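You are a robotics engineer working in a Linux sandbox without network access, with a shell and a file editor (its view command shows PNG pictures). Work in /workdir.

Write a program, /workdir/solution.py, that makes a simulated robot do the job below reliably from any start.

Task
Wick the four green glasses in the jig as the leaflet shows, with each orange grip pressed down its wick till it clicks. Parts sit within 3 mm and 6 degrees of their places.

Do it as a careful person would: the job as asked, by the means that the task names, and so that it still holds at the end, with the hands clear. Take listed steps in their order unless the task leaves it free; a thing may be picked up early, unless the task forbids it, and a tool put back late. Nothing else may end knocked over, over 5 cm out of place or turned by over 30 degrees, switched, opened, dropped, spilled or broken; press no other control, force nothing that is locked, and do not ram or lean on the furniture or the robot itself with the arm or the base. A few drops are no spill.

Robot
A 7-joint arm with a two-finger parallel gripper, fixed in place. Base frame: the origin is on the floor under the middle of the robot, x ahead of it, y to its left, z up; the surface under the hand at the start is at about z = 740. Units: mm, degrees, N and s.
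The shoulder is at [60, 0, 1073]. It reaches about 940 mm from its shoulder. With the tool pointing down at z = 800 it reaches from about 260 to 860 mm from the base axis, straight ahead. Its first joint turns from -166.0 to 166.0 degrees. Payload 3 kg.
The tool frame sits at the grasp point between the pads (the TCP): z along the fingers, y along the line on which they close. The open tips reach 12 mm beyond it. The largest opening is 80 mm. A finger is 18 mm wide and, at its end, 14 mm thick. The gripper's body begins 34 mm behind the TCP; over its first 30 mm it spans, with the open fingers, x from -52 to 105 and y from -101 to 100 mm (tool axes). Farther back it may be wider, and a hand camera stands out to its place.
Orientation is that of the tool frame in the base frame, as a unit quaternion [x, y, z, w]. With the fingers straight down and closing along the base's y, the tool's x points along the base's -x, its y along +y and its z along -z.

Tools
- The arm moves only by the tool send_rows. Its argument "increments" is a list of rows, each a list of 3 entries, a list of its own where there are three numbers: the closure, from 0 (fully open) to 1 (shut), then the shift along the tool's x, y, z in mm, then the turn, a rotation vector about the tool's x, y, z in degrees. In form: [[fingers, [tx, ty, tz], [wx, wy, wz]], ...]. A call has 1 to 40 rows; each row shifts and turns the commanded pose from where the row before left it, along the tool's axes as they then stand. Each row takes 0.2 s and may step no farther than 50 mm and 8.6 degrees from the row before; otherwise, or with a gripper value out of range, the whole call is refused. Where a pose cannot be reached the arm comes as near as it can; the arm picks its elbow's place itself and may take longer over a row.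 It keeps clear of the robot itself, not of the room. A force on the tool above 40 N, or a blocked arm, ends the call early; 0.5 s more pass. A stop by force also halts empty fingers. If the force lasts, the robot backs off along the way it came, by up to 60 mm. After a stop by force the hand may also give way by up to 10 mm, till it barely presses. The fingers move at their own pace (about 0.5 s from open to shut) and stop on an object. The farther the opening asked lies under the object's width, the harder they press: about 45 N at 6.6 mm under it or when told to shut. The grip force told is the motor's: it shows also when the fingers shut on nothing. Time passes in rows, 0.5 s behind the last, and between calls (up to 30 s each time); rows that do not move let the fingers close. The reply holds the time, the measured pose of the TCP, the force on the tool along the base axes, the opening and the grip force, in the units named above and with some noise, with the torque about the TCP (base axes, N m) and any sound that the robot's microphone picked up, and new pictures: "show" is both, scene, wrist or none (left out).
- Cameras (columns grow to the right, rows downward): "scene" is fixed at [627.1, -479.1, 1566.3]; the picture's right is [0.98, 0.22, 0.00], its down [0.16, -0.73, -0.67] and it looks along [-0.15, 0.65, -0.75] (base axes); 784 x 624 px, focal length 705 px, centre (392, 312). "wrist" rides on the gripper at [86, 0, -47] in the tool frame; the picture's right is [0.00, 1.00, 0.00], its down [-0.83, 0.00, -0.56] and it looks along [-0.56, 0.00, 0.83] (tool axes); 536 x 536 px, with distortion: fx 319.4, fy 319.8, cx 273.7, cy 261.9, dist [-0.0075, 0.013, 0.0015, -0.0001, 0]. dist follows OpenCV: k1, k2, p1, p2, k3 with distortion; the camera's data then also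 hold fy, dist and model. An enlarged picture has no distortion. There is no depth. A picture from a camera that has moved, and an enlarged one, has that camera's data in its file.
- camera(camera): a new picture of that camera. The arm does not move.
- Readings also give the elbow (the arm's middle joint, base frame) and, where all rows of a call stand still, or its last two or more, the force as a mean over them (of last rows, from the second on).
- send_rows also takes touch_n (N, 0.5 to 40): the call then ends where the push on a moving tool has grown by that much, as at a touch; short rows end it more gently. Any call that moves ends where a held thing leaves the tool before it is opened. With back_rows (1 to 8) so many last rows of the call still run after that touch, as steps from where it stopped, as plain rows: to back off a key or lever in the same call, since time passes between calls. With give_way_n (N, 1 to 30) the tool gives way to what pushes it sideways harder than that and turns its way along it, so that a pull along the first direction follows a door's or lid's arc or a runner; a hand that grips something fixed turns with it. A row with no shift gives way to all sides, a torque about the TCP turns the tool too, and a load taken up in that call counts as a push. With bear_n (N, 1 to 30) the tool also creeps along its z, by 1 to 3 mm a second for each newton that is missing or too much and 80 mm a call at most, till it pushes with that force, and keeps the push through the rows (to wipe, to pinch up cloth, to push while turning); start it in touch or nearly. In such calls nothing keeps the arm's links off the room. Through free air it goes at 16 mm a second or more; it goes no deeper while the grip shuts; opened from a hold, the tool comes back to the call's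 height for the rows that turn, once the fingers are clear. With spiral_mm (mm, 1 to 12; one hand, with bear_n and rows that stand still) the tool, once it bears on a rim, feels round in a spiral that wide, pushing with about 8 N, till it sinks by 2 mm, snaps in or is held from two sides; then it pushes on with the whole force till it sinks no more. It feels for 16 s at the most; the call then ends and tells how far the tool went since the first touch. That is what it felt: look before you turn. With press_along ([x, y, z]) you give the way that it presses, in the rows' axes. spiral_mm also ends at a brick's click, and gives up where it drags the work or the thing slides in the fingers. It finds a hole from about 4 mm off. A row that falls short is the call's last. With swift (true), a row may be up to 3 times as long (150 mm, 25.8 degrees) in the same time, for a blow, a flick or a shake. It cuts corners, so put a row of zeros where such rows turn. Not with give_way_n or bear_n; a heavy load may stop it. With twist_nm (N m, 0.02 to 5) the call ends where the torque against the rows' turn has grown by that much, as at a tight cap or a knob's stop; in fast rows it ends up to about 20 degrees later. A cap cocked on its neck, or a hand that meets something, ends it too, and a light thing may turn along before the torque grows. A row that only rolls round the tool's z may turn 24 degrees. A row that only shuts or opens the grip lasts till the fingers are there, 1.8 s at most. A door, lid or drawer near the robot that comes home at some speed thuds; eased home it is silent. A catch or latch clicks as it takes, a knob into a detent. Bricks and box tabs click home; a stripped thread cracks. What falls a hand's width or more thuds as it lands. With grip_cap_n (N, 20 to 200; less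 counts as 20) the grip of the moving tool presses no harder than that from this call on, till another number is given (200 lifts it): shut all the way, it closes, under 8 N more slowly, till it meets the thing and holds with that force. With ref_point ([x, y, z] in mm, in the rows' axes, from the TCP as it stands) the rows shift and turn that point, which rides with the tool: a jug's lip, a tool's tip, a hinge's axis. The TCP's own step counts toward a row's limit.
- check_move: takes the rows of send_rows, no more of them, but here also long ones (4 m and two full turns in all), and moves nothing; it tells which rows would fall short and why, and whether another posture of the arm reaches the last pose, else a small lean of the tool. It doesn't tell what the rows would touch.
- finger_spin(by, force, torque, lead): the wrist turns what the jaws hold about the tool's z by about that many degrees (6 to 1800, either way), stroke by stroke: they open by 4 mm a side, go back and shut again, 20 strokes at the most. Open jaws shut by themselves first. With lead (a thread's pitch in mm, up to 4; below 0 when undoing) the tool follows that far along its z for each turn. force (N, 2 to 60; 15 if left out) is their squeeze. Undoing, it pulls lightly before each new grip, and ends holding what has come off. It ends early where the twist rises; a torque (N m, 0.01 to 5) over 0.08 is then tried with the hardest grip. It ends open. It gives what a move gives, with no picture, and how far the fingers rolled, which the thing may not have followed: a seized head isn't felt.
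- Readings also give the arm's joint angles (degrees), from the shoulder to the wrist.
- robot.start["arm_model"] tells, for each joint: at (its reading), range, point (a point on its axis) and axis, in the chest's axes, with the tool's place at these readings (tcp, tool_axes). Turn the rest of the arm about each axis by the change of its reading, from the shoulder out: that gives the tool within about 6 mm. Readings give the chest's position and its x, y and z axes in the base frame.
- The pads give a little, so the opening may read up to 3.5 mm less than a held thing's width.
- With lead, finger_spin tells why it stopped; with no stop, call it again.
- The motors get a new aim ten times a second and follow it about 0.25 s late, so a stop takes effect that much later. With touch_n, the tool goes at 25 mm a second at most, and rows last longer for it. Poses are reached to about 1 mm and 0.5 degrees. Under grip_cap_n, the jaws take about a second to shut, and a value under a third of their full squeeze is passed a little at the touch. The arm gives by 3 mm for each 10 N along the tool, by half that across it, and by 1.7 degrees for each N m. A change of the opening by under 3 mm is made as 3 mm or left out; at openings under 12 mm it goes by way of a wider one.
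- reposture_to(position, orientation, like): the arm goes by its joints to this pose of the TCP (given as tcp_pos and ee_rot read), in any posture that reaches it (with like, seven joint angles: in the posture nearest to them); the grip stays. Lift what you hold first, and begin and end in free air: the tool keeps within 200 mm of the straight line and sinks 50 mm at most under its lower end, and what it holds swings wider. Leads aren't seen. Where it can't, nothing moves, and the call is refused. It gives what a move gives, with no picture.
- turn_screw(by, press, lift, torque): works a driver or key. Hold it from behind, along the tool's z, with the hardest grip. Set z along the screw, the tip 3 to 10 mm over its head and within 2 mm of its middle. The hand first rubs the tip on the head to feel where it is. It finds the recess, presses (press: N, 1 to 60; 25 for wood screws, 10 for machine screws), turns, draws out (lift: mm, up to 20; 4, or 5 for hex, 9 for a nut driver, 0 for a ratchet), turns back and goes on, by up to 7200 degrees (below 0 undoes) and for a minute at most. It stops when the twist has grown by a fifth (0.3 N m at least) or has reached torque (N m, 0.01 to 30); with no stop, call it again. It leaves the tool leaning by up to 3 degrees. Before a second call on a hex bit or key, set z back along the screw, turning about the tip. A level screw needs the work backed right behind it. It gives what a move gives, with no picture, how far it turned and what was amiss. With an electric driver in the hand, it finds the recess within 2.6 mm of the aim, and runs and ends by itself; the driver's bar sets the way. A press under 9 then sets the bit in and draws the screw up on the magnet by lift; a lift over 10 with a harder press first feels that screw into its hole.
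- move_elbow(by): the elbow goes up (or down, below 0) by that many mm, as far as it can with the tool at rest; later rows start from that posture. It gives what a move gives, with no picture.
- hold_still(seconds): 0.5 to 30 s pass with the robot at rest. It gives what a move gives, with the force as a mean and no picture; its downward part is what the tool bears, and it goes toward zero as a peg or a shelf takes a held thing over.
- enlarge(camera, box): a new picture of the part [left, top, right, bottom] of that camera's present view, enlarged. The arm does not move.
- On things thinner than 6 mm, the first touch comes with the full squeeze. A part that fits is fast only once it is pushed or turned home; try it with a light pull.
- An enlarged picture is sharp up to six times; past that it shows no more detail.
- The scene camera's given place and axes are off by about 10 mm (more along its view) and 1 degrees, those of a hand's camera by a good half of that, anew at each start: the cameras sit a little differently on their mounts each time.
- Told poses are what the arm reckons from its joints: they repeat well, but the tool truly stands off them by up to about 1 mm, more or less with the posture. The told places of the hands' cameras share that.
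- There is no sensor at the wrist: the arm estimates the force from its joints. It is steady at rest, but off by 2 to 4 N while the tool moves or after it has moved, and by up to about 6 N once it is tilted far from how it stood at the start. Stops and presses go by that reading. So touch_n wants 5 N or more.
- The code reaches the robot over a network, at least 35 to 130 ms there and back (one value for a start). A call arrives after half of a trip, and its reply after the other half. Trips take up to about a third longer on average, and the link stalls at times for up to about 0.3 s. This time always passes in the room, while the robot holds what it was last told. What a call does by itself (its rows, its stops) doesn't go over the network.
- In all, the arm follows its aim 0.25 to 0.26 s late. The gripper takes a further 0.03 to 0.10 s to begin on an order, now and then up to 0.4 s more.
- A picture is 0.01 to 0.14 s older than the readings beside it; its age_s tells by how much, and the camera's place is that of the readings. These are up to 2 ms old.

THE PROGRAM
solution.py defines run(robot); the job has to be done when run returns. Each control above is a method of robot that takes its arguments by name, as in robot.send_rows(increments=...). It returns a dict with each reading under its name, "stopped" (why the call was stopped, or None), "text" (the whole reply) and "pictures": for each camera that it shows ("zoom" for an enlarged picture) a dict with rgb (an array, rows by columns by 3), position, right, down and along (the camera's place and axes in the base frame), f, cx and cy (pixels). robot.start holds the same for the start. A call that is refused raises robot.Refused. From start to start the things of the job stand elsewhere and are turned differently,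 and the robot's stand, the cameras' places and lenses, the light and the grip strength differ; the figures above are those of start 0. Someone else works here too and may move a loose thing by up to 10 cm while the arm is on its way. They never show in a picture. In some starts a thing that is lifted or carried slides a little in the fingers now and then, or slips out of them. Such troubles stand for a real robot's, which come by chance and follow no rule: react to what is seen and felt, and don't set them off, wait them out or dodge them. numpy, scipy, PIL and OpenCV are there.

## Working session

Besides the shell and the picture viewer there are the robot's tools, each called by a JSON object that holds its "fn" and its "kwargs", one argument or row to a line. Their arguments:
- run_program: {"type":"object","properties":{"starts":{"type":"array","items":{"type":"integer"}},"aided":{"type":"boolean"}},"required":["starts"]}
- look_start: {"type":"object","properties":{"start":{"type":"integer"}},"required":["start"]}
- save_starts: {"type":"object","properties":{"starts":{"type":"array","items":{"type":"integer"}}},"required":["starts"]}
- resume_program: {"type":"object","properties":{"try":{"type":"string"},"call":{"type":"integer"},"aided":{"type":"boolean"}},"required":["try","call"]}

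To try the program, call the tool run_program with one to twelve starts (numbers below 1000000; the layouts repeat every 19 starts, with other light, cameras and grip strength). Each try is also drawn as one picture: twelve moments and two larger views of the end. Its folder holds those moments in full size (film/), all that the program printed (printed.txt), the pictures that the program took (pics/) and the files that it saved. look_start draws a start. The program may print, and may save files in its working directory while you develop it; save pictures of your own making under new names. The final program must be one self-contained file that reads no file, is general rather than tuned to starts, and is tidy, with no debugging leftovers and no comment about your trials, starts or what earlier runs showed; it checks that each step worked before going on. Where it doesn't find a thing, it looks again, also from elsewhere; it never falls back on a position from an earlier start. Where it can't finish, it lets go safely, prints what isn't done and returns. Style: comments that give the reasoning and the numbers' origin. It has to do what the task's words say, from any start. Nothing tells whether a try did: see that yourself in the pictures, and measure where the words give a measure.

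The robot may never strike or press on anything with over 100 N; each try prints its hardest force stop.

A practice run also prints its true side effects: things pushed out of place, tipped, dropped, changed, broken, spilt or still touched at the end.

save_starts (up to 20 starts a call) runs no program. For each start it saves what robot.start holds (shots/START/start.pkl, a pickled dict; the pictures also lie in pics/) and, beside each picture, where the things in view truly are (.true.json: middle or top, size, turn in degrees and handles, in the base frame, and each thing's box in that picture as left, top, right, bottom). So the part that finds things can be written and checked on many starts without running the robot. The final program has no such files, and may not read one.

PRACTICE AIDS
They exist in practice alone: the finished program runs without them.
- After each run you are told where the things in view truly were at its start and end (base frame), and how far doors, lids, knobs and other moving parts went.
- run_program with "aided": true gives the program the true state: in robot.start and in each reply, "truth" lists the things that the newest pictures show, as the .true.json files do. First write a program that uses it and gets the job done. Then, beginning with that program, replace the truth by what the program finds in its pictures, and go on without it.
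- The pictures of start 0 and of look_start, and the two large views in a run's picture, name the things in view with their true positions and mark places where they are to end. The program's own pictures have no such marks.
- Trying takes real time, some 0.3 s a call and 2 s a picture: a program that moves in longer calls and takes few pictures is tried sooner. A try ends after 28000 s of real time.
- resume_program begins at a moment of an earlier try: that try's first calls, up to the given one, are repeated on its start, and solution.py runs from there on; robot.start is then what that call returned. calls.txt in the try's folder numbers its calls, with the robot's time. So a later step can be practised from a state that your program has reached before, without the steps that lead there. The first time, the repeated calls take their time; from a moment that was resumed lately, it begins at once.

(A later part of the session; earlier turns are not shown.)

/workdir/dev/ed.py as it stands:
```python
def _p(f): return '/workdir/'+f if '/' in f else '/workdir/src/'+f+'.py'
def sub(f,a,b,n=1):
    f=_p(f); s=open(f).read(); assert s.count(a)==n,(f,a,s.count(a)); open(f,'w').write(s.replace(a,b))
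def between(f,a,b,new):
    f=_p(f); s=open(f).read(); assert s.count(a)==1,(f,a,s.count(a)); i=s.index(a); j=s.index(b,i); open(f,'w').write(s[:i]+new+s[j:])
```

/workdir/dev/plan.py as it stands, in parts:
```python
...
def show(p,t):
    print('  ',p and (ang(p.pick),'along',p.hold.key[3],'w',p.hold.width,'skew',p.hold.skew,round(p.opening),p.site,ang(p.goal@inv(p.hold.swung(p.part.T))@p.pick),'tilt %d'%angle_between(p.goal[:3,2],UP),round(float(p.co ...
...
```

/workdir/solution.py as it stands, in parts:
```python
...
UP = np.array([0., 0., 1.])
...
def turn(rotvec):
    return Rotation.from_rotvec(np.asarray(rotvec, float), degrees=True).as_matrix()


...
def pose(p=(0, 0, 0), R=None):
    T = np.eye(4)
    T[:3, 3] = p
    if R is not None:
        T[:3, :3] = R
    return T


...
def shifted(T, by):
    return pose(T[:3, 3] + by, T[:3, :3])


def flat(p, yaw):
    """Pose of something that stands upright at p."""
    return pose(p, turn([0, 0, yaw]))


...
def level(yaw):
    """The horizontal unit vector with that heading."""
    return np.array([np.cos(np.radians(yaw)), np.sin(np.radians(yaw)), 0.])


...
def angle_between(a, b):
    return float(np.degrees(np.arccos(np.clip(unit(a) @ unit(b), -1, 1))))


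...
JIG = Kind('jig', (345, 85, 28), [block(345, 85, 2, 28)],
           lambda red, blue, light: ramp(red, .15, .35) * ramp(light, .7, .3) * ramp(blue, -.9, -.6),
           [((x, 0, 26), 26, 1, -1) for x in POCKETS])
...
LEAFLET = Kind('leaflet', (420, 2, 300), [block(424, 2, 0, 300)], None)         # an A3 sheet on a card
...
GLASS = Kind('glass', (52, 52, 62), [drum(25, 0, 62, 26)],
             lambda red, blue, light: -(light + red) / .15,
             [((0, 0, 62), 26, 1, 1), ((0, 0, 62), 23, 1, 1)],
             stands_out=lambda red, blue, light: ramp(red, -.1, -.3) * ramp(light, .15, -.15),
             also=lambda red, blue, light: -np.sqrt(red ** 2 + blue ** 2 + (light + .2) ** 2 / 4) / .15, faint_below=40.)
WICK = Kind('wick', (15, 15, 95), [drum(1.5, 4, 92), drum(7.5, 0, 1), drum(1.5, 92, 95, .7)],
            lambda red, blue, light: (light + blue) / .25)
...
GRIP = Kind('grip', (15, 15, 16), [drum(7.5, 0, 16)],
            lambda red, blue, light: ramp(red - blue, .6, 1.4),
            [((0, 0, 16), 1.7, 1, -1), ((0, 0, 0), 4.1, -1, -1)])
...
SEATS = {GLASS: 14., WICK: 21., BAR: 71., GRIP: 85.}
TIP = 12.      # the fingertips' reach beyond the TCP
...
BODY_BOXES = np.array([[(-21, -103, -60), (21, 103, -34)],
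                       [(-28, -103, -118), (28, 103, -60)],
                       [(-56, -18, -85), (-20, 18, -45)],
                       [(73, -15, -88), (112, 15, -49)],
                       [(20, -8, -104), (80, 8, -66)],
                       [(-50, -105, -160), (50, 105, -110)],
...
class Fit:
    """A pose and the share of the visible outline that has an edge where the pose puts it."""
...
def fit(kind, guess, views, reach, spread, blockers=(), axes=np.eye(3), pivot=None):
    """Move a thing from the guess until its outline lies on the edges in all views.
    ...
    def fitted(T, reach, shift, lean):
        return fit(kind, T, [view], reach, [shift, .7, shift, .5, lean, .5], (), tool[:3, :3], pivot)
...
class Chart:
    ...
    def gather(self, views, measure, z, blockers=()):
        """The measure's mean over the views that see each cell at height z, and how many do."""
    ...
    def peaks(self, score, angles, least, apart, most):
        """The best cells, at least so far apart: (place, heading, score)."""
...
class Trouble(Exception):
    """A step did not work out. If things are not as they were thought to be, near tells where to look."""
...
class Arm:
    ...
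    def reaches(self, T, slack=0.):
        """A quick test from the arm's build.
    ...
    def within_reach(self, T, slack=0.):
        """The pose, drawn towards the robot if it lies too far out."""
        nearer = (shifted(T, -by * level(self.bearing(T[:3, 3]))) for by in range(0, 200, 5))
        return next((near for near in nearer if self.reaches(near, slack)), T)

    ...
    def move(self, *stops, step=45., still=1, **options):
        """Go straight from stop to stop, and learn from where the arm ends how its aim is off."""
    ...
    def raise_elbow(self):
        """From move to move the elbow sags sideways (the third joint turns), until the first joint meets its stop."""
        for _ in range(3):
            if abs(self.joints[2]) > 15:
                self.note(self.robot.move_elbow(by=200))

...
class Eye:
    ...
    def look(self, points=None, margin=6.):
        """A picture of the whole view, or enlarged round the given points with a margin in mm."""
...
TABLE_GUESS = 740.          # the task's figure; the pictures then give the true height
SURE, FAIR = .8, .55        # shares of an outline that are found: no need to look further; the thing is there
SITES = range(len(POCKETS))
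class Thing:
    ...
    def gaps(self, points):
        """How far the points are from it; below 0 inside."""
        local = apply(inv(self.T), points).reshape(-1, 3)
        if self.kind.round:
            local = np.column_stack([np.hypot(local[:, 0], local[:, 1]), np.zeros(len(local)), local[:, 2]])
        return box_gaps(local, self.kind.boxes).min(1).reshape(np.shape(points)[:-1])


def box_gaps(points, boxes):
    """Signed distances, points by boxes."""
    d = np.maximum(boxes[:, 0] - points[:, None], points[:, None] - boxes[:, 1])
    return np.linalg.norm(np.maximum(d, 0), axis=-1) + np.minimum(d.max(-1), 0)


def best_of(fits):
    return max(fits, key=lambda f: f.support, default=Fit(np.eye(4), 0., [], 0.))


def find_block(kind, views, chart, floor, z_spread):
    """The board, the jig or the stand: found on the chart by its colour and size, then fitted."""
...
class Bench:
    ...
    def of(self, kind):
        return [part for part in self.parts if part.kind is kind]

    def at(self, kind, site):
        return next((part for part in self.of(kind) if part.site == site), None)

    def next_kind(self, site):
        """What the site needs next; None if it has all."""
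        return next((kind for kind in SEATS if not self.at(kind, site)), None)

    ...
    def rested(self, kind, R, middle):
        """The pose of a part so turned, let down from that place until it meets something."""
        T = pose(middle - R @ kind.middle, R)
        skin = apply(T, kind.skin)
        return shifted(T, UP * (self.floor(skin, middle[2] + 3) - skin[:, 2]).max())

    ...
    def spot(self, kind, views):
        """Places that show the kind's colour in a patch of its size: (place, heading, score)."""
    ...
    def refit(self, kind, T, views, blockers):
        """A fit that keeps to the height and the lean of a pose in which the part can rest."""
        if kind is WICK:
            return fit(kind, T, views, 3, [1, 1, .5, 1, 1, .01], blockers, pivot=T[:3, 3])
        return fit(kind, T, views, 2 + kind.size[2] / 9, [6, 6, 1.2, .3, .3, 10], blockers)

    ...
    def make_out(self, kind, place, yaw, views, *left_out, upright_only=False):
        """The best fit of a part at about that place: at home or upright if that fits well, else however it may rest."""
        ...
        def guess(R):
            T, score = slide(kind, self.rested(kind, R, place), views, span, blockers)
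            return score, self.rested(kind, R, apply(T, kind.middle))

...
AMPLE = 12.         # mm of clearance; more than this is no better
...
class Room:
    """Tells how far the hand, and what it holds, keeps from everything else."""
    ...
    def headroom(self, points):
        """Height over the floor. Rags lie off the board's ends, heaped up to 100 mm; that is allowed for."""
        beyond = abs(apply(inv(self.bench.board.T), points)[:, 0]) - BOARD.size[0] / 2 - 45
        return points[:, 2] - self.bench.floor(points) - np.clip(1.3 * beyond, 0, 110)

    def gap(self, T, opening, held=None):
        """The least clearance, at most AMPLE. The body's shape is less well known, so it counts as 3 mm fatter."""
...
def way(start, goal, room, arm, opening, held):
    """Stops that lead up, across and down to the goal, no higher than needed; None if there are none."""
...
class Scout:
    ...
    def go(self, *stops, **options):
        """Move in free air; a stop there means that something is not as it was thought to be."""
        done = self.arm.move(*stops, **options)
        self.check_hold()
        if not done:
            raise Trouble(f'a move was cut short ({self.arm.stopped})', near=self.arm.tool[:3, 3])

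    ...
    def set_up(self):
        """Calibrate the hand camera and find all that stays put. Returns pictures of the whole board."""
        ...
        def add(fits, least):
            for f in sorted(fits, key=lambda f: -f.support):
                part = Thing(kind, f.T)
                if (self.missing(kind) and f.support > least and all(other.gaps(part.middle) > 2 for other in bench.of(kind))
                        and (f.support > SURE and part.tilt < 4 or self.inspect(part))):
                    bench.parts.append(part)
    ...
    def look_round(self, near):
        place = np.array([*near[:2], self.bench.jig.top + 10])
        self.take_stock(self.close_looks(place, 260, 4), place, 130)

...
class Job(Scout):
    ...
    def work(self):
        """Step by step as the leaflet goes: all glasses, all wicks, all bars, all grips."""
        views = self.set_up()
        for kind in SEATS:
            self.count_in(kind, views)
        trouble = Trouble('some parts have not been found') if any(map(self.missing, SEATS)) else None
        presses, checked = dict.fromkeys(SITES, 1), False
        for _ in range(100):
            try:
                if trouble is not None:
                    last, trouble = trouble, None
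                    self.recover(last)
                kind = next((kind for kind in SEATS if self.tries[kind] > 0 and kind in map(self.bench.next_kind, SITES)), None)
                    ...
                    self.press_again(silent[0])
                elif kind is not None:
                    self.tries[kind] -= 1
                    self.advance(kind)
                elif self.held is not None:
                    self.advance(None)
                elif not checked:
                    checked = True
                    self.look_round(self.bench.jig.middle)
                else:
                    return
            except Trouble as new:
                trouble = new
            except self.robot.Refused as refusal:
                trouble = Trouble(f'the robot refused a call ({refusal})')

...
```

```bash
cd /workdir; cat src/25_fit.py
```

```text
# ---------------------------------------------------------------- fitting a thing's outline to pictures

def outline(kind, T, view, count=90):
    """Points on the silhouette and round the mouths: place, outward direction in the picture, the mouth's tone or 0."""
    hulls = []
    for piece in kind.pieces:
        world = apply(T, piece)
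        px = view.pixels(world)
        order = cv2.convexHull(px.astype(np.float32), returnPoints=False)[:, 0]
        hulls.append((world[order], px[order]))
    sides = [np.roll(px, -1, 0) - px for _, px in hulls]
    lengths = [np.linalg.norm(side, axis=1) + 1e-9 for side in sides]
    normals = [np.stack([side[:, 1], -side[:, 0]], 1) / n[:, None] for side, n in zip(sides, lengths)]
    gap = max(sum(n.sum() for n in lengths) / count, 1.5)
    points, outward = [], []
    for k, (world, px) in enumerate(hulls):
        ends = np.cumsum(lengths[k])
        at = np.arange(gap / 2, ends[-1], gap)
        i = np.searchsorted(ends, at)
        share = 1 - (ends[i] - at) / lengths[k][i]
        p = world[i] + (np.roll(world, -1, 0) - world)[i] * share[:, None]
        free = np.ones(len(p), bool)
        for m, (_, other) in enumerate(hulls):
            if m != k:
                beyond = (view.pixels(p) + normals[k][i])[:, None] - other
                free &= (beyond * normals[m]).sum(-1).max(1) > 0
        points.append(p[free])
        outward.append(normals[k][i][free])
    shade = [np.zeros(len(p)) for p in points]
    for centre, radius, side, tone in kind.mouths:
        to_eye = unit(view.eye - apply(T, centre))
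        if side * T[:3, 2] @ to_eye > .15 and radius / view.scale(apply(T, centre)) > 4:
            p = apply(T, ring(radius, 0, 20 if radius < 20 else 36) + centre)
            px = view.pixels(p)
            along = np.roll(px, -1, 0) - np.roll(px, 1, 0)
            n = np.stack([along[:, 1], -along[:, 0]], 1) / np.linalg.norm(along, axis=1)[:, None]
            # A light mouth shows only on its near side, against the wall behind it.
            shows = (tone < 0) | ((p - apply(T, centre)) @ to_eye > .15 * radius)
            points.append(p[shows])
            outward.append((n * np.sign((n * (px - px.mean(0))).sum(1))[:, None])[shows])
            shade.append(np.full(shows.sum(), tone))
    return np.vstack(points), np.vstack(outward), np.concatenate(shade)


def find_edges(kind, view, px, outward, tone, reach):
    """Along each outward line, the offset (pixels) of the likeliest edge and the trust in it (0 to 1).

    The thing's colours choose the edge; the plain colour step places it, since that has no bias.
    """
    step = max(reach / 14, .7)
    half = int(np.ceil(reach / step)) + 3
    offsets = np.arange(-half, half + 1) * step
    line = px[:, None] + outward[:, None] * offsets[:, None]
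    aside = outward[:, None, ::-1] * [1, -1] * max(step / 3, .8)

    def profile(image):
        return sum(sample(image, line + k * aside) for k in (-2, -1, 0, 1, 2)) / 5
    colour = profile(view.smooth)
    like = np.array([profile(view.rated(measure)) for measure in (kind.looks, kind.also) if measure])
    like = np.where(tone[:, None] == 0, like, tone[:, None] * np.log(colour.sum(-1) + 12) / .3)
    # A bright thing's hue bleeds some pixels into a dark ground, so the ground is also read farther out.
    ground = np.minimum(like, like[..., np.minimum(np.arange(len(offsets)) + int(3.5 / step), len(offsets) - 1)])
    sense = np.clip(like[..., :-6] - ground[..., 6:], 0, 1).max(0)
    change = np.linalg.norm(colour[:, 2:] - colour[:, :-2], axis=-1)
    before, here, after = change[:, 1:-3], change[:, 2:-2], change[:, 3:-1]
    trust = sense * ramp(here / (colour[:, 3:-3].mean(-1) + 30), .015, .08) * ((here >= before) & (here > after))
    score = trust * here ** .3 * np.exp(-.7 * (offsets[3:-3] / reach) ** 2)
    best = np.arange(len(px)), score.argmax(1)
    bend = np.minimum(before[best] - 2 * here[best] + after[best], -1e-6)
    fine = np.clip((before[best] - after[best]) / (2 * bend), -.5, .5)
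    return offsets[3:-3][best[1]] + fine * step, trust[best]


class Fit:
    """A pose and the share of the visible outline that has an edge where the pose puts it."""

    def __init__(self, T, support, shares, seen):
        self.T, self.support, self.shares, self.seen = T, support, shares, seen


def slide(kind, guess, views, span, blockers=(), axes=np.eye(3)[:2]):
    """The guess shifted along two axes, by up to span, to where its outline best parts the kind's look
    from the background; and how well (-1 to 1). It brings a rough guess within the reach of fit()."""
    grid = np.linspace(-span, span, 15)
    shifts = np.stack(np.meshgrid(grid, grid), -1).reshape(-1, 2) @ axes
    total, count = np.zeros(len(shifts)), 20
    for view in views:
        p, outward, tone = outline(kind, guess, view)
        use = view.sees(p, blockers)
        if use.any():
            px = view.pixels(p[use] + shifts[:, None])
            across = outward[use] * np.maximum(span / 10 / view.scale(p[use]), 1.5)[:, None]

            def step(image):
                return np.clip(sample(image, px - across) - sample(image, px + across), -1, 1)
            edge = np.max([step(view.rated(measure)) for measure in (kind.looks, kind.also) if measure], 0)
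            worth = kind.worth(guess, p[use])
            total += np.where(tone[use] == 0, edge, tone[use] * step(view.tones[2] / .3)) @ worth
            count += worth.sum()
    score = total / count - .02 * np.linalg.norm(shifts, axis=1) / span
    return shifted(guess, shifts[score.argmax()]), float(score.max())


def fit(kind, guess, views, reach, spread, blockers=(), axes=np.eye(3), pivot=None):
    """Move a thing from the guess until its outline lies on the edges in all views.

    reach is how far (mm) an edge is looked for at first; spread is how far the guess may be off in shift
    (mm) and turn (degrees) along the given axes, turning about the pivot (its middle if left out).
    """
    x, spread = np.zeros(6), np.asarray(spread, float)
    pivot = apply(guess, kind.middle) if pivot is None else pivot

    def moved(x):
        R = turn(axes @ x[3:])
        return pose(pivot + axes @ x[:3] - R @ pivot, R) @ guess

    def measure(T, view, reach):
        p, outward, tone = outline(kind, T, view)
        use = view.sees(p, blockers)
        if use.sum() < 6:
            return None
        p, outward, tone = p[use], outward[use], tone[use]
        scale = view.scale(p)
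        offset, trust = find_edges(kind, view, view.pixels(p), outward, tone, max(reach / scale.mean(), 3))
        # An edge is good to a pixel, and the camera's place to 0.2 mm.
        return p, outward, offset * scale, trust, np.hypot(scale, .2), kind.worth(T, p), use.mean()

    reaches = [reach] + [r for r in reach * .7 ** np.arange(12) if r > .7] + [.7, .7]
    for r in reaches:
        T = moved(x)
        rows, gaps, weights, limits = [], [], [], []
        for view in views:
            m = measure(T, view, r)
            if m is None:
                continue
            p, outward, gap, trust, grain, _, _ = m
            ray = (p - view.eye) @ view.pose[:3, :3]
            n = np.column_stack([outward, -(outward * ray[:, :2]).sum(1) / ray[:, 2]]) @ view.pose[:3, :3].T
            lever = np.cross(p - pivot - axes @ x[:3], n) * np.pi / 180
            rows.append(np.hstack([n @ axes, lever @ axes]))
            gaps.append(gap)
            # Neighbouring edge points err alike, so about every fourth counts.
            weights.append(trust / np.maximum(grain, r / 8) ** 2 / 4)
            limits.append(np.maximum(grain, r / 3))
        if not rows:
            return Fit(guess, 0., [0.] * len(views), 0.)
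        J, gap, weight, limit = np.vstack(rows), *map(np.concatenate, (gaps, weights, limits))
        dx = np.zeros(6)
        for _ in range(4):
            w = weight / (1 + ((gap - J @ dx) / limit) ** 2) ** 2
            dx = np.linalg.solve((J.T * w) @ J + np.diag(spread ** -2), (J.T * w) @ gap - x / spread ** 2)
        x = x + dx
    T = moved(x)
    shares, seen = [], []
    for view in views:
        m = measure(T, view, .7)
        _, _, gap, trust, grain, worth, visible = m or (0, 0, 0., 0., 1., 1., 0.)
        shares.append(float(np.average(ramp(trust, .1, .4) * ramp(abs(gap) / grain, 2.5, 1.2), weights=worth)))
        seen.append(visible)
    return Fit(T, float(np.dot(shares, seen) / max(sum(seen), 1e-6)), shares, float(sum(seen)))


def fit_held(kind, in_hand, view):
    """The part's pose in the fingers now. It can have slid in the pads' plane and turned between them."""
    tool = view.tool
    pivot, down = apply(tool, PAD), unit(tool[:3, 1] * tool[2, 1] - UP)
    plane = np.array([down, .3 * np.cross(tool[:3, 1], down)])        # it slides mostly downward

    def fitted(T, reach, shift, lean):
        return fit(kind, T, [view], reach, [shift, .7, shift, .5, lean, .5], (), tool[:3, :3], pivot)
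    best = fitted(tool @ in_hand, 2, 1, 1)
    leant = [tool @ pose(PAD, turn([0, lean, 0])) @ pose(-PAD) @ in_hand for lean in range(-42, 43, 6)]
    guesses = sorted((slide(kind, T, [view], 12, axes=plane) for T in leant), key=lambda guess: -guess[1])
    other = max((fitted(T, 2.5, 1.5, 3) for T in [tool @ in_hand] + [T for T, _ in guesses[:5]]), key=lambda f: f.support)
    # A free fit always does a little better than a bound one.
    return other if other.support > best.support + .08 else best


def wrong_way_round(T, views):
    """Whether a grip with that pose shows its countersink at the top, or its plain face below.

    3 mm from the axis a plain face has the colour of its rim within 7 %; the countersink differs by 24 % and more.
    """
    vote = 0.
    for view, (z, side) in itertools.product(views, ((GRIP.size[2], 1), (0, -1))):
        facing = side * T[:3, 2] @ unit(view.eye - T[:3, 3])
        rings = apply(T, [ring(3.1, z, 24), ring(6, z, 24)])
        if facing > .2 and view.sees(rings).all():
            inner, outer = sample(view.smooth, view.pixels(rings))
            uneven = np.median(np.linalg.norm(inner - outer, axis=1) / np.linalg.norm(outer, axis=1))
            vote += side * facing * np.log(uneven / .13 + .01)
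    return vote > 0


def find_tab(view, near, share):
    """The held wick's tab, if it lay at the height of that point; None if it is not to be seen there."""
    tab, guess = TAB.pinched(unit(view.tool[:3, 1] * (1, 1, 0)), share), pose(near)
    for span in (16, 3):
        guess, _ = slide(tab, guess, [view], span)
    f = fit(tab, guess, [view], 1.5, [2, 2, .01, .01, .01, .01])
    return f.T[:3, 3] if f.support > .5 and f.seen > .5 else None


def find_threads(views, low, high, allowed):
    """The ends of straight, thin, white lines between two heights, the longest first.

    A point in space is kept if it is allowed and most views that see it show such a line there.
    """
    ridges, wide = [], []
    for view in views:
        per_mm = 1 / view.scale(view.at_height(view.eye + view.pose[:3, 2], (low + high) / 2))
        ridge = cv2.morphologyEx(view.rated(WICK.looks), cv2.MORPH_TOPHAT, np.ones((int(8 * per_mm) + 2,) * 2))
        ridges.append(ridge > 2)
        wide.append(cv2.dilate(ridges[-1].astype(np.float32), np.ones((3, 3))))
    clouds = [np.zeros((0, 3))]
    for view, ridge in zip(views, ridges):
        rays = view.rays(2 * np.argwhere(ridge[::2, ::2])[:, ::-1])
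        points = view.at_height(view.eye + rays[rays[:, 2] < -.2, None], np.arange(low, high, 1.5)[:, None])
        if len(points):
            seen = np.array([other.sees(points) for other in views])
            hits = (seen * [sample(image, other.pixels(points)) > .5 for other, image in zip(views, wide)]).sum(0)
            clouds.append(points[(hits >= 2) & (hits > .7 * seen.sum(0))])
    cloud = np.unique(np.round(np.vstack(clouds) / 1.5), axis=0) * 1.5
    cloud, threads, random = cloud[allowed(cloud)], [], np.random.default_rng(0)
    while len(threads) < 6 and len(cloud) > 20:
        best, tree = np.zeros((0, 3)), cKDTree(cloud)
        for a in cloud[random.integers(len(cloud), size=250)]:
            around = cloud[tree.query_ball_point(a, WICK.size[2] * .6)]
            for b in around[random.integers(len(around), size=4)]:
                if np.linalg.norm(b - a) > 15:
                    line = around[np.linalg.norm(np.cross(around - a, unit(b - a)), axis=1) < 2.5]
                    best = line if len(line) > len(best) else best
        if len(best) < 20:
            break
        centre = best.mean(0)
        axis = np.linalg.svd(best - centre, full_matrices=False)[2][0]
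        along, off = (cloud - centre) @ axis, np.linalg.norm(np.cross(cloud - centre, axis), axis=1)
        inside = abs(along) < WICK.size[2] * .8
        threads.append(centre + np.percentile(along[inside & (off < 2.5)], [.5, 99.5])[:, None] * axis)
        cloud = cloud[~inside | (off > 6)]
    return threads


class Chart:
    """A grid laid level over the work, on which views are combined as if seen from straight above."""

    def __init__(self, frame, low, high, cell):
        self.frame, self.cell = frame, cell
        x, y = np.meshgrid(np.arange(low[0], high[0], cell), np.arange(low[1], high[1], cell))
        self.points = apply(frame, np.stack([x, y, np.zeros_like(x)], -1))

    def gather(self, views, measure, z, blockers=()):
        """The measure's mean over the views that see each cell at height z, and how many do."""
        points = self.points.copy()
        points[..., 2] = z
        total, count = np.zeros(points.shape[:2], np.float32), np.zeros(points.shape[:2], np.float32)
        for view in views:
            seen = view.sees(points, blockers)
            total += sample(view.rated(measure), view.pixels(points)) * seen
            count += seen
        return total / np.maximum(count, 1), count

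    def match(self, values, seen, length, width, margin, round_=False):
        """For each cell: the best contrast of such a patch against the margin round it, and its heading."""
        n = int((np.hypot(length, width) / 2 + margin * 1.5) / self.cell) + 2
        x, y = np.meshgrid(*[np.arange(-n, n + 1) * self.cell] * 2)
        seen = (seen > 0).astype(np.float32)
        best, angles = np.full(values.shape, -1., np.float32), np.zeros(values.shape)
        for angle in [0] if round_ else np.arange(0, 180, min(15., np.degrees(width / length) / 3, 1500 / length)):
            c, s, _ = level(angle)
            out = (np.hypot(x, y) - length / 2 if round_ else
                   np.maximum(abs(x * c + y * s) - length / 2, abs(y * c - x * s) - width / 2))
            means = []
            for area in ((out < 0) & (out > -20), (out > self.cell) & (out < self.cell + margin)):
                kernel = (area / area.sum()).astype(np.float32)
                share = cv2.filter2D(seen, -1, kernel, borderType=cv2.BORDER_CONSTANT)
                total = cv2.filter2D(values * seen, -1, kernel, borderType=cv2.BORDER_CONSTANT)
                means.append((total / np.maximum(share, .05), share))
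            score = (means[0][0] - means[1][0]) * ramp(means[0][1], .2, .9) * ramp(means[1][1], .1, .4)
            angles[score > best] = angle + heading(self.frame[:3, 0])
            best = np.maximum(best, score)
        return best, angles

    def peaks(self, score, angles, least, apart, most):
        """The best cells, at least so far apart: (place, heading, score)."""
        score, found = score.copy(), []
        while len(found) < most and score.max() > least:
            at = np.unravel_index(score.argmax(), score.shape)
            found.append((self.points[at].copy(), angles[at], float(score[at])))
            score[np.linalg.norm(self.points - self.points[at], axis=-1) < apart] = -1
        return found
```

```bash
cd /workdir; awk 'length>120 {print FILENAME":"FNR": "$0}' src/*.py
```

```text
src/15_shapes.py:39:         kind.also = self.also or (lambda red, blue, light: light / .3)         # so close, a lit face washes out to white
src/15_shapes.py:80:              also=lambda red, blue, light: -np.sqrt(red ** 2 + blue ** 2 + (light + .2) ** 2 / 4) / .15, faint_below=40.)
src/25_fit.py:174:     other = max((fitted(T, 2.5, 1.5, 3) for T in [tool @ in_hand] + [T for T, _ in guesses[:5]]), key=lambda f: f.support)
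src/40_bench.py:61:     best = best_of(fit(kind, flat([*p[:2], floor] + aside * level(yaw + 90), yaw), views, 10, [15, 15, z_spread, .05, .05, 4])
src/40_bench.py:191:             values, count = chart.gather(views, kind.stands_out, chart.points[..., 2], [(self.leaflet.T, LEAFLET.boxes)])
src/40_bench.py:228:         """The best fit of a part at about that place: at home or upright if that fits well, else however it may rest."""
src/40_bench.py:246:         best = best_of(self.refit(kind, T, views, blockers) for T in rests + [self.rested(kind, upright, place) if kind is WICK else guess(upright)[1]])
src/50_plan.py:35:             least = min(least, self.tree.query(skin, distance_upper_bound=AMPLE)[0].min() - 2, self.headroom(skin).min())
src/50_plan.py:40:         x, y, z = np.meshgrid(np.linspace(-10, 10, 6), np.linspace(width / 2, opening / 2 + 15, 6), np.linspace(-6, TIP, 6))
src/50_plan.py:82:         turns = [turn([side, 0, 0]) @ turn([0, 0, spin]) for side in (0, 90) for spin in range(0, 360, 180 if side else 90)]
src/50_plan.py:135:         if not between.any() or np.ptp(local[between, 1]) < .93 * hold.width - .5 or box_gaps(local, BODY_BOXES).min() < 5:
src/50_plan.py:195:     merit = np.minimum(free, 110) - np.linalg.norm(grid - part.middle, axis=1) / 15 - abs(np.linalg.norm(grid[:, :2], axis=1) - 560) / 8
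src/50_plan.py:240:             if all(arm.reaches(T, 12) for T in poses) and all(room.gap(shifted(T, -sag), opening, held) >= AMPLE - 3 for T in poses):
src/60_job.py:39:         stops = [goal] if self.bench is None else way(self.arm.aim, goal, Room(self.bench), self.arm, self.arm.width, self.held)
src/60_job.py:68:         aim = np.add(scene['position'], np.multiply(scene['along'], (TABLE_GUESS - scene['position'][2]) / scene['along'][2]))
src/60_job.py:88:             if self.arm.reaches(T) and (self.bench is None or Room(self.bench).gap(T, self.arm.width, self.held) >= AMPLE):
src/60_job.py:160:         return f.support > FAIR and all(other.gaps(part.middle) > 2 for other in self.bench.of(part.kind) if other is not part)
src/60_job.py:172:                 if (self.missing(kind) and f.support > least and all(other.gaps(part.middle) > 2 for other in bench.of(kind))
src/60_job.py:178:                 add([bench.make_out(kind, place, yaw, views, upright_only=usual) for place, yaw, _ in bench.spot(kind, views)],
src/60_job.py:196:                     T = min(found.T, found.T @ flat((0, 0, 0), 180), key=lambda T: angle_between(T[:3, 0], thing.T[:3, 0]))
src/60_job.py:208:             covered = part.site is not None and any(other.site == part.site and other.T[2, 3] > part.T[2, 3] for other in bench.parts)
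src/60_job.py:225:         stops = [(u, v, 270, yaw, pitch, 0) for v, row in ((-90, (-320, -105, 105, 320)), (70, (290, 95, -95, -290))) for u in row]
src/70_work.py:13:         """Take over the fit from one view. The view may be a poor one, so a weak fit is let pass after a closer look."""
src/70_work.py:67:             # Its creep down the fingers looks like a lean, so only a lean that could make it miss the glass is believed.
src/70_work.py:132:         depth = {GLASS: JIG.size[2], WICK: SEATS[GLASS] + GLASS.size[2]}.get(kind, SEATS[WICK] + WICK.size[2]) - SEATS[kind]
src/70_work.py:209:         loose = sorted((part for part in bench.of(kind) if part.site is None and part not in strays), key=lambda part: -round(part.tilt / 20))
src/70_work.py:270:                 kind = next((kind for kind in SEATS if self.tries[kind] > 0 and kind in map(self.bench.next_kind, SITES)), None)
src/70_work.py:271:                 silent = [site for site in SITES if self.bench.at(GRIP, site) and site not in self.bench.clicked and presses[site]]
src/70_work.py:298:         arm.move(arm.within_reach(pose((*arm.aim[:2, 3], max(arm.aim[2, 3], bench.jig.top + 220)), arm.aim[:3, :3])), step=30)
src/70_work.py:302:                 print(f'Not done: pocket {site + 1}', f'lacks its {kind.name}.' if kind else 'has a grip that did not click.')
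```

```bash
cd /workdir; python3 - <<'E'
exec(open('/workdir/dev/ed.py').read())
sub('15_shapes',"""        kind.also = self.also or (lambda red, blue, light: light / .3)         # so close, a lit face washes out to white
""","""        # So close to the camera, a lit face washes out to white.
        kind.also = self.also or (lambda red, blue, light: light / .3)
""")
sub('15_shapes',"/ .15, faint_below=40.)","/ .15,\n             faint_below=40.)")
sub('25_fit',"""    other = max((fitted(T, 2.5, 1.5, 3) for T in [tool @ in_hand] + [T for T, _ in guesses[:5]]), key=lambda f: f.support)
""","""    other = best_of(fitted(T, 2.5, 1.5, 3) for T in [tool @ in_hand] + [T for T, _ in guesses[:5]])
""")
sub('40_bench','''def best_of(fits):
    return max(fits, key=lambda f: f.support, default=Fit(np.eye(4), 0., [], 0.))


''','')
sub('25_fit','''def slide(kind, guess''','''def best_of(fits):
    return max(fits, key=lambda f: f.support, default=Fit(np.eye(4), 0., [], 0.))


def slide(kind, guess''')
sub('40_bench',"""    best = best_of(fit(kind, flat([*p[:2], floor] + aside * level(yaw + 90), yaw), views, 10, [15, 15, z_spread, .05, .05, 4])
                   for p, yaw, _ in chart.peaks(score, angles, .12, 40, 2) for aside in (0, -12, 12))
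""","""    guesses = [flat([*p[:2], floor] + aside * level(yaw + 90), yaw)
               for p, yaw, _ in chart.peaks(score, angles, .12, 40, 2) for aside in (0, -12, 12)]
    best = best_of(fit(kind, T, views, 10, [15, 15, z_spread, .05, .05, 4]) for T in guesses)
""")
sub('40_bench',"""            values, count = chart.gather(views, kind.stands_out, chart.points[..., 2], [(self.leaflet.T, LEAFLET.boxes)])
""","""            hiding = [(self.leaflet.T, LEAFLET.boxes)]
            values, count = chart.gather(views, kind.stands_out, chart.points[..., 2], hiding)
""")
sub('40_bench',"The best fit of a part at about that place: at home or upright if that fits well, else however it may rest.","The best fit of a part at about that place: at home or upright if that fits, else however it may rest.")
sub('40_bench',"""        best = best_of(self.refit(kind, T, views, blockers) for T in rests + [self.rested(kind, upright, place) if kind is WICK else guess(upright)[1]])
""","""        rests.append(self.rested(kind, upright, place) if kind is WICK else guess(upright)[1])
        best = best_of(self.refit(kind, T, views, blockers) for T in rests)
""")
sub('50_plan',"""            least = min(least, self.tree.query(skin, distance_upper_bound=AMPLE)[0].min() - 2, self.headroom(skin).min())
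""","""            nearest = self.tree.query(skin, distance_upper_bound=AMPLE)[0].min()
            least = min(least, nearest - 2, self.headroom(skin).min())
""")
sub('50_plan',"""        x, y, z = np.meshgrid(np.linspace(-10, 10, 6), np.linspace(width / 2, opening / 2 + 15, 6), np.linspace(-6, TIP, 6))
""","""        x, y, z = np.meshgrid(*np.linspace((-10, width / 2, -6), (10, opening / 2 + 15, TIP), 6).T)
""")
sub('50_plan',"""        turns = [turn([side, 0, 0]) @ turn([0, 0, spin]) for side in (0, 90) for spin in range(0, 360, 180 if side else 90)]
""","""        turns = [turn([side, 0, 0]) @ turn([0, 0, spin])
                 for side in (0, 90) for spin in range(0, 360, 180 if side else 90)]
""")
sub('50_plan',"""        if not between.any() or np.ptp(local[between, 1]) < .93 * hold.width - .5 or box_gaps(local, BODY_BOXES).min() < 5:
""","""        covered = between.any() and np.ptp(local[between, 1]) >= .93 * hold.width - .5
        if not covered or box_gaps(local, BODY_BOXES).min() < 5:
""")
sub('50_plan',"""    merit = np.minimum(free, 110) - np.linalg.norm(grid - part.middle, axis=1) / 15 - abs(np.linalg.norm(grid[:, :2], axis=1) - 560) / 8
""","""    # A good patch has room round it, is near, and lies at the middle of the arm's reach (260 to 860 mm).
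    merit = (np.minimum(free, 110) - np.linalg.norm(grid - part.middle, axis=1) / 15
             - abs(np.linalg.norm(grid[:, :2], axis=1) - 560) / 8)
""")
sub('50_plan',"""            if all(arm.reaches(T, 12) for T in poses) and all(room.gap(shifted(T, -sag), opening, held) >= AMPLE - 3 for T in poses):
""","""            if (all(arm.reaches(T, 12) for T in poses)
                    and all(room.gap(shifted(T, -sag), opening, held) >= AMPLE - 3 for T in poses)):
""")
sub('60_job',"""        stops = [goal] if self.bench is None else way(self.arm.aim, goal, Room(self.bench), self.arm, self.arm.width, self.held)
        if stops is None:
            raise Trouble('there is no clear way')
        self.go(*stops, still=3)
        self.arm.raise_elbow()
""","""        arm = self.arm
        stops = [goal] if self.bench is None else way(arm.aim, goal, Room(self.bench), arm, arm.width, self.held)
        if stops is None:
            raise Trouble('there is no clear way')
        self.go(*stops, still=3)
        arm.raise_elbow()
""")
sub('60_job',"""        aim = np.add(scene['position'], np.multiply(scene['along'], (TABLE_GUESS - scene['position'][2]) / scene['along'][2]))
""","""        eye, along = np.array(scene['position']), np.array(scene['along'])
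        aim = eye + along * (TABLE_GUESS - eye[2]) / along[2]
""")
sub('60_job',"""            if self.arm.reaches(T) and (self.bench is None or Room(self.bench).gap(T, self.arm.width, self.held) >= AMPLE):
""","""            clear = self.bench is None or Room(self.bench).gap(T, self.arm.width, self.held) >= AMPLE
            if clear and self.arm.reaches(T):
""")
sub('60_job',"""        return f.support > FAIR and all(other.gaps(part.middle) > 2 for other in self.bench.of(part.kind) if other is not part)
""","""        return f.support > FAIR and not self.bench.has_twin(part)
""")
sub('60_job',"""f.support > least and all(other.gaps(part.middle) > 2 for other in bench.of(kind))
""","""f.support > least and not bench.has_twin(part)
""")
sub('40_bench',"""    def next_kind(self, site):""","""    def has_twin(self, part):
        \"\"\"Whether another part of its kind is known at its place, so that the two are one.\"\"\"
        return any(other.gaps(part.middle) <= 2 for other in self.of(part.kind) if other is not part)

    def next_kind(self, site):""")
sub('60_job',"""                add([bench.make_out(kind, place, yaw, views, upright_only=usual) for place, yaw, _ in bench.spot(kind, views)],
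                    .25 if usual else FAIR)
""","""                add([bench.make_out(kind, place, yaw, views, upright_only=usual)
                     for place, yaw, _ in bench.spot(kind, views)], .25 if usual else FAIR)
""")
sub('60_job',"""                    T = min(found.T, found.T @ flat((0, 0, 0), 180), key=lambda T: angle_between(T[:3, 0], thing.T[:3, 0]))
""","""                    T = found.T @ flat((0, 0, 0), 180 * (found.T[:3, 0] @ thing.T[:3, 0] < 0))
""")
sub('60_job',"""            covered = part.site is not None and any(other.site == part.site and other.T[2, 3] > part.T[2, 3] for other in bench.parts)
""","""            covered = part.site is not None and any(other.site == part.site and other.T[2, 3] > part.T[2, 3]
                                                    for other in bench.parts)
""")
sub('60_job',"""        stops = [(u, v, 270, yaw, pitch, 0) for v, row in ((-90, (-320, -105, 105, 320)), (70, (290, 95, -95, -290))) for u in row]
""","""        rows = (-90, (-320, -105, 105, 320)), (70, (290, 95, -95, -290))
        stops = [(u, v, 270, yaw, pitch, 0) for v, row in rows for u in row]
""")
sub('70_work',"Take over the fit from one view. The view may be a poor one, so a weak fit is let pass after a closer look.","Take over the fit from one view. That may be a poor one, so a weak fit is let pass after a closer look.")
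sub('70_work',"# Its creep down the fingers looks like a lean, so only a lean that could make it miss the glass is believed.","# Its creep down the fingers looks like a lean, so only a lean that could miss the glass is believed.")
sub('70_work',"""        depth = {GLASS: JIG.size[2], WICK: SEATS[GLASS] + GLASS.size[2]}.get(kind, SEATS[WICK] + WICK.size[2]) - SEATS[kind]
""","""        mouth = {GLASS: JIG.size[2], WICK: SEATS[GLASS] + GLASS.size[2]}.get(kind, SEATS[WICK] + WICK.size[2])
        depth = mouth - SEATS[kind]
""")
sub('70_work',"""        loose = sorted((part for part in bench.of(kind) if part.site is None and part not in strays), key=lambda part: -round(part.tilt / 20))
""","""        loose = [part for part in bench.of(kind) if part.site is None and part not in strays]
        loose.sort(key=lambda part: -round(part.tilt / 20))
""")
sub('70_work',"""                kind = next((kind for kind in SEATS if self.tries[kind] > 0 and kind in map(self.bench.next_kind, SITES)), None)
                silent = [site for site in SITES if self.bench.at(GRIP, site) and site not in self.bench.clicked and presses[site]]
""","""                wanted = [bench.next_kind(site) for site in SITES]
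                kind = next((kind for kind in SEATS if kind in wanted and self.tries[kind] > 0), None)
                silent = [site for site in SITES if wanted[site] is None and site not in bench.clicked and presses[site]]
""")
sub('70_work',"""        views = self.set_up()
        for kind in SEATS:""","""        views = self.set_up()
        bench = self.bench
        for kind in SEATS:""")
sub('70_work',"self.look_round(self.bench.jig.middle)","self.look_round(bench.jig.middle)")
sub('70_work',"""        arm.move(arm.within_reach(pose((*arm.aim[:2, 3], max(arm.aim[2, 3], bench.jig.top + 220)), arm.aim[:3, :3])), step=30)
""","""        arm.move(arm.within_reach(shifted(arm.aim, UP * max(bench.jig.top + 220 - arm.aim[2, 3], 0))), step=30)
""")
sub('70_work',"""                print(f'Not done: pocket {site + 1}', f'lacks its {kind.name}.' if kind else 'has a grip that did not click.')
""","""                fault = f'lacks its {kind.name}' if kind else 'has a grip that did not click'
                print(f'Not done: pocket {site + 1} {fault}.')
""")
E
awk 'length>120 {print FILENAME":"FNR": "$0}' src/*.py; python3 build.py; python3 -c "import solution"; grep -n "shares" solution.py; cat build.py
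```

```text
src/70_work.py:275:                 silent = [site for site in SITES if wanted[site] is None and site not in bench.clicked and presses[site]]
432:    def __init__(self, T, support, shares, seen):
433:        self.T, self.support, self.shares, self.seen = T, support, shares, seen
513:    shares, seen = [], []
517:        shares.append(float(np.average(ramp(trust, .1, .4) * ramp(abs(gap) / grain, 2.5, 1.2), weights=worth)))
519:    return Fit(T, float(np.dot(shares, seen) / max(sum(seen), 1e-6)), shares, float(sum(seen)))
811:SURE, FAIR = .8, .55        # shares of an outline that are found: no need to look further; the thing is there
"""python3 build.py [experiment.py]: joins src/*.py (and an experiment) into solution.py"""
import sys,glob
parts=[open(f).read().strip('\n') for f in sorted(glob.glob('/workdir/src/*.py'))]
if len(sys.argv)>1:
    parts+=[open('/workdir/exp/common.py').read()]+[open(f).read() for f in sys.argv[1:]]
open('/workdir/solution.py','w').write('\n\n\n'.join(parts)+'\n')
compile(open('/workdir/solution.py').read(),'solution.py','exec')
```

```bash
cd /workdir; grep -n "\.shares" -r exp dev src | head; python3 - <<'E'
exec(open('/workdir/dev/ed.py').read())
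sub('25_fit','''    """A pose and the share of the visible outline that has an edge where the pose puts it."""

    def __init__(self, T, support, shares, seen):
        self.T, self.support, self.shares, self.seen = T, support, shares, seen
''','''    """A pose, the share of the visible outline that has an edge where the pose puts it, and how many outlines show."""

    def __init__(self, T, support, seen):
        self.T, self.support, self.seen = T, support, seen
''')
sub('25_fit',"Fit(np.eye(4), 0., [], 0.)","Fit(np.eye(4), 0., 0.)")
sub('25_fit',"Fit(guess, 0., [0.] * len(views), 0.)","Fit(guess, 0., 0.)")
sub('25_fit',"1e-6)), shares, float(sum(seen)))","1e-6)), float(sum(seen)))")
sub('70_work',"""                silent = [site for site in SITES if wanted[site] is None and site not in bench.clicked and presses[site]]
""","""                silent = [site for site in SITES if not wanted[site] and site not in bench.clicked and presses[site]]
""")
E
grep -n "Fit(" src/*.py exp/*.py; awk 'length>120 {print FILENAME":"FNR": "$0}' src/*.py; python3 build.py; cat exp/dbg.py; cat dev/sum.py
```

```text
exp/dbg.py:41:_wrap(Scout,'inspect',quiet=True,after=lambda r,j,part:say('   inspect',r,part.kind.name,uv(apply(_last[0].T,part.kind.middle)),'v%d'%(_nv[0]-1),'sup %.2f'%_last[0].support,np.round(_last[0].shares,2),err(part.kind,_last[0].T)))
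dev/t1.py:13:            v=V[1+int(np.argmax(f.shares[:4]))]; ims.append((k,draw(k,f.T,v)))
src/25_fit.py:78:        self.T, self.support, self.shares, self.seen = T, support, shares, seen
src/25_fit.py:82:    return max(fits, key=lambda f: f.support, default=Fit(np.eye(4), 0., 0.))
src/25_fit.py:150:            return Fit(guess, 0., 0.)
src/25_fit.py:164:    return Fit(T, float(np.dot(shares, seen) / max(sum(seen), 1e-6)), float(sum(seen)))
# development wrapper: logs the steps, and the errors against the truth when aided
import traceback
_job=None; _out=open('steps.txt','w')
def say(*a): print(*a,file=_out,flush=True)
def uv(p):
    return np.round(apply(inv(_job.bench.jig.T),p)[:2]).astype(int).tolist()+[round(float(p[2]),1)] if _job and _job.bench else np.round(p).tolist()
def err(kind,T):
    C=[t for t in _job.robot.truth if t['name'].split()[-1]==kind.name]
    if not C: return ''
    m=apply(T,kind.middle); t=min(C,key=lambda t:np.linalg.norm(t['centre']-m))
    return 'err %s tilt %.1f/%s'%(np.round(m-t['centre'],1),angle_between(T[:3,2],UP),t['tilt'])
_fit=fit; _quiet=[0]; _fits=[]
def fit(kind,guess,views,*a,**k):
    f=_fit(kind,guess,views,*a,**k)
    if not _quiet[0]:
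        _fits.append((kind.name,guess,f.T,[v.n for v in views],a,k,f.support))
        say('      fit#%d'%(len(_fits)-1),kind.name,'v%d'%views[-1].n,'sup %.2f'%f.support,'moved',np.round(apply(f.T,kind.middle)-apply(guess,kind.middle),1),'%.1fdeg'%angle_between(f.T[:3,2],guess[:3,2]),err(kind,f.T))
    return f
def _wrap(owner,name,before=None,after=None,quiet=False):
    f=getattr(owner,name) if owner else globals()[name]
    def g(*a,**k):
        if before: before(*a,**k)
        _quiet[0]+=quiet; t=time.process_time()
        try: r=f(*a,**k)
        except Trouble as e:
            if not getattr(e,'said',0): say('  !!',name,e,'| t',_job.arm.reply['t'],'tcp',uv(_job.arm.tool[:3,3]),'w',_job.arm.width); e.said=1
            raise
        finally: _quiet[0]-=quiet; _cpu[name]=_cpu.get(name,0)+time.process_time()-t
        if after: after(r,*a,**k)
        return r
    setattr(owner,name,g) if owner else globals().__setitem__(name,g)
_cpu={}; _nv=[0]
def _count(v,*a,**k): v.n=_nv[0]; _nv[0]+=1
_wrap(Eye,'look',after=_count)
def _ang(T): return np.round(hand_angles(T[:3,:3])).astype(int).tolist()
_wrap(Scout,'set_up',quiet=True,after=lambda r,j:say('setup fix',j.eye.fix[:3,3],turn_of(j.eye.fix[:3,:3]),'grey',j.eye.grey,'z %.1f'%j.bench.jig.T[2,3],[uv(t.T[:3,3]) for t in (j.bench.board,j.bench.stand,j.bench.leaflet)]))
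_miss=[0]
_wrap(Scout,'count_in',quiet=True,before=lambda j,k,v:_miss.append(j.missing(k)),after=lambda r,j,kind,*a:_miss.pop() and say('count',kind.name,'missing',j.missing(kind),[(uv(p.middle),round(p.tilt),p.site) for p in j.bench.of(kind)]))
_last=[None]
_wrap(Bench,'make_out',after=lambda f,*a,**k:_last.__setitem__(0,f))
_wrap(Scout,'inspect',quiet=True,after=lambda r,j,part:say('   inspect',r,part.kind.name,uv(apply(_last[0].T,part.kind.middle)),'v%d'%(_nv[0]-1),'sup %.2f'%_last[0].support,np.round(_last[0].shares,2),err(part.kind,_last[0].T)))
_snaps={}
def _snap(j): _snaps[len(j.robot.log)]=[(t.kind.name,t.T.copy(),t.site) for t in [j.bench.board,j.bench.jig,j.bench.stand,j.bench.leaflet]+j.bench.parts],set(j.bench.clicked)
_wrap(Job,'pick',before=lambda j,p:_snap(j) or say('PICK',p.part.kind.name,uv(p.part.middle),'tilt %d'%p.part.tilt,'hand',_ang(p.pick),'along',p.hold.key[3],'open',p.opening,'site',p.site,_ang(p.goal@inv(p.hold.swung(p.part.T))@p.pick),'skew',p.hold.skew,'cost %.1f'%p.cost,'call',len(j.robot.log)),after=lambda r,j,p:say('   width',j.arm.width,j.arm.reply['gripper_force']))
_wrap(Scout,'feel_to',after=lambda r,j,goal,force,**k:r and say('   touch',force,'above goal %.1f'%(j.arm.tool[2,3]-goal[2,3]),'F',j.arm.force,j.arm.reply.get('heard',''),'' if 'changed by as much' in j.arm.stopped else j.arm.stopped))
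_wrap(Job,'put_down',before=lambda j,g:say('   PUT DOWN',uv(g[:3,3]),'tilt %d'%angle_between(g[:3,2],UP)))
_wrap(Job,'replan',after=lambda r,j,k:say('   REPLAN site',r[1],_ang(r[0]@inv(j.held.in_hand)),'call',len(j.robot.log)))
_wrap(Scout,'look_round',before=lambda j,n:say('LOOK ROUND',uv(n),'v%d'%_nv[0],'call',len(j.robot.log)))
_wrap(Scout,'sweep',before=lambda j:say('SWEEP','v%d'%_nv[0]))
_wrap(Scout,'take_stock',quiet=True)
_wrap(Scout,'follow_blocks',before=lambda j,v:_last.append((j.bench.jig.T,j.bench.stand.T)),after=lambda r,j,v:[say('   NOTE block moved',t.kind.name,t.T[:3,3]-T[:3,3],err(t.kind,t.T)) for t,T in zip((j.bench.jig,j.bench.stand),_last.pop()) if not np.allclose(t.T,T)])
_wrap(Arm,'unwind',before=lambda a,z:say('   NOTE unwind',a.joints))
def _tab(r,view,near,share):
    W=[t for t in _job.robot.truth if 'wick' in t['name'].split()[-1]]
    t=min(W,key=lambda t:np.linalg.norm(t['centre'][:2]-near[:2])) if W else {}
    say('      tab v%d'%view.n,None if r is None else ((r-near)@view.tool[:3,:3]).round(2),'true z',t.get('foot_top_z',[0])[0],t.get('tilt'))
_wrap(None,'find_tab',quiet=True,after=_tab)
def _held(f,kind,H,view):
    _fits.append((kind.name,view.tool@H,f.T,[view.n],(4,[3,.3,3,.5,5,.5]),{},f.support)); T=inv(view.tool)@f.T
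    say('      held fit#%d'%(len(_fits)-1),kind.name,'v%d'%view.n,'sup %.2f'%f.support,'slid',(T-H)[:3,3].round(1),'%.1fdeg'%angle_between(T[:3,2],H[:3,2]),err(kind,f.T))
_wrap(None,'fit_held',quiet=True,after=_held)
for _n in ('advance','put_in','see_site','see_held','press_again','check_seat','recover'): _wrap(Job,_n)
for _n in ('travel','go'): _wrap(Scout,_n)
for _n in ('way','best_plan','calibrate','find_threads'): _wrap(None,_n)
_note=Arm.note
def _n2(s,r):
    _note(s,r)
    if r.get('heard') and 'snap' not in str(r['heard']): say('   HEARD',r['heard'],r['t'])
Arm.note=_n2
_Job=Job; _run=run
class Job(_Job):
    def __init__(s,robot):
        global _job
        _job=s; _Job.__init__(s,robot)
def run(robot):
    robot=Tap(robot)
    try: _run(robot)
    except Exception as e:
        say(traceback.format_exc()[-700:] if not isinstance(e,Trouble) else 'ENDED '+str(e)); print('ENDED',repr(e)[:150])
    say('cpu',{k:round(v) for k,v in _cpu.items() if v>2},'views',_nv[0])
    b=_job.bench
    robot.save(fix=_job.eye.fix,grey=_job.eye.grey,fits=_fits,snaps=_snaps,bench=b and [(t.kind.name,t.T,t.site) for t in [b.board,b.jig,b.stand,b.leaflet]+b.parts])
"""sum.py RUN... : what was out of the ordinary"""
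import sys,glob,re
for r in sys.argv[1:]:
  for d in sorted(glob.glob("/workdir/runs/"+r+("" if "start" in r else "*"))):
    L=open(d+'/steps.txt').read().split('\n'); print('==',d.split('/')[-1],'picks',sum(l.startswith('PICK') for l in L)); last=''; n=0
    for l in L:
        if l.startswith('PICK'): last=l
        odd='!!' in l or l.startswith(('ENDED','Traceback','  File')) or 'HEARD' in l or 'PUT DOWN' in l or 'Error' in l or 'NOTE' in l
        m=re.search(r'fit#.* sup ([\d.]+)',l)
        if m and float(m.group(1))<.5: odd=True
        m=re.search(r'err \[(.*?)\]',l)
        if m and 'fit#' in l and 2.8<max(abs(float(x)) for x in m.group(1).split())<25: odd=True
        if l.startswith('count') and 'missing 0' not in l: odd=True
        if odd:
            n+=1
            if n>int(__import__('os').environ.get('N',12)): continue
            if last: print(' ',re.sub(r'\s+',' ',last)[:130]); last=''
            print('    ',re.sub(r'\s+',' ',l)[:150])
    if n>12: print('   ... odd lines:',n)
    import pickle,numpy as np
    D=pickle.load(open(d+'/log.pkl','rb')); TT=[x['truth'] for n,k,x in D['log'] if x.get('truth') and 'pictures' in x and x['pictures']]
    jig=[t for T in TT for t in T if 'jig' in t['name']]
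    if jig:
        j=jig[-1]; a=np.radians(j['yaw']); res=[]; worst=0
        for kind,z in (('glass',31),('wick',54.5),('bar',64),('grip',79)):
            for u in (-123,-41,41,123):
                p=np.array(j['centre'])+[u*np.cos(a),u*np.sin(a),z]; C=[t for T in TT for t in T if t['name'].endswith(kind) and np.linalg.norm(t['centre']-p)<10][-1:] or [t for t in TT[-1] if t['name'].endswith(kind)] or [j]
                t=min(C,key=lambda t:np.linalg.norm(t['centre']-p)); e=np.linalg.norm(t['centre']-p); yaw=abs((t['yaw']-j['yaw'])%180-90) if kind=='bar' else 0
                worst=max(worst,e*(e<20))
                if e>3 or t['tilt']>4 or yaw>5: res.append((kind,u,round(float(e),1),t['tilt'],yaw))
        res=[r for r in res if r!=next((q for q in res if q[2]>20),None)]
        print('   VERDICT','ok' if not res else res,'worst %.1f'%worst,open(d+'/printed.txt').read()[:200].replace('\n',' '))
```

```bash
cd /workdir; sed -i 's/np.round(_last\[0\].shares,2),//' exp/dbg.py; python3 build.py; python3 -c "import solution; print('ok')"; grep -n "open(\|pickle\|truth\|print(" solution.py; md5sum solution.py; cp solution.py /tmp/final_a.py
```

```text
ok
1854:            return print('Not done: nothing has been put together.')
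1860:                print(f'Not done: pocket {site + 1} {fault}.')
1868:        print('Stopped:', trouble)
07c763c9b4334e3c4b8b20afda878d0a  solution.py
```

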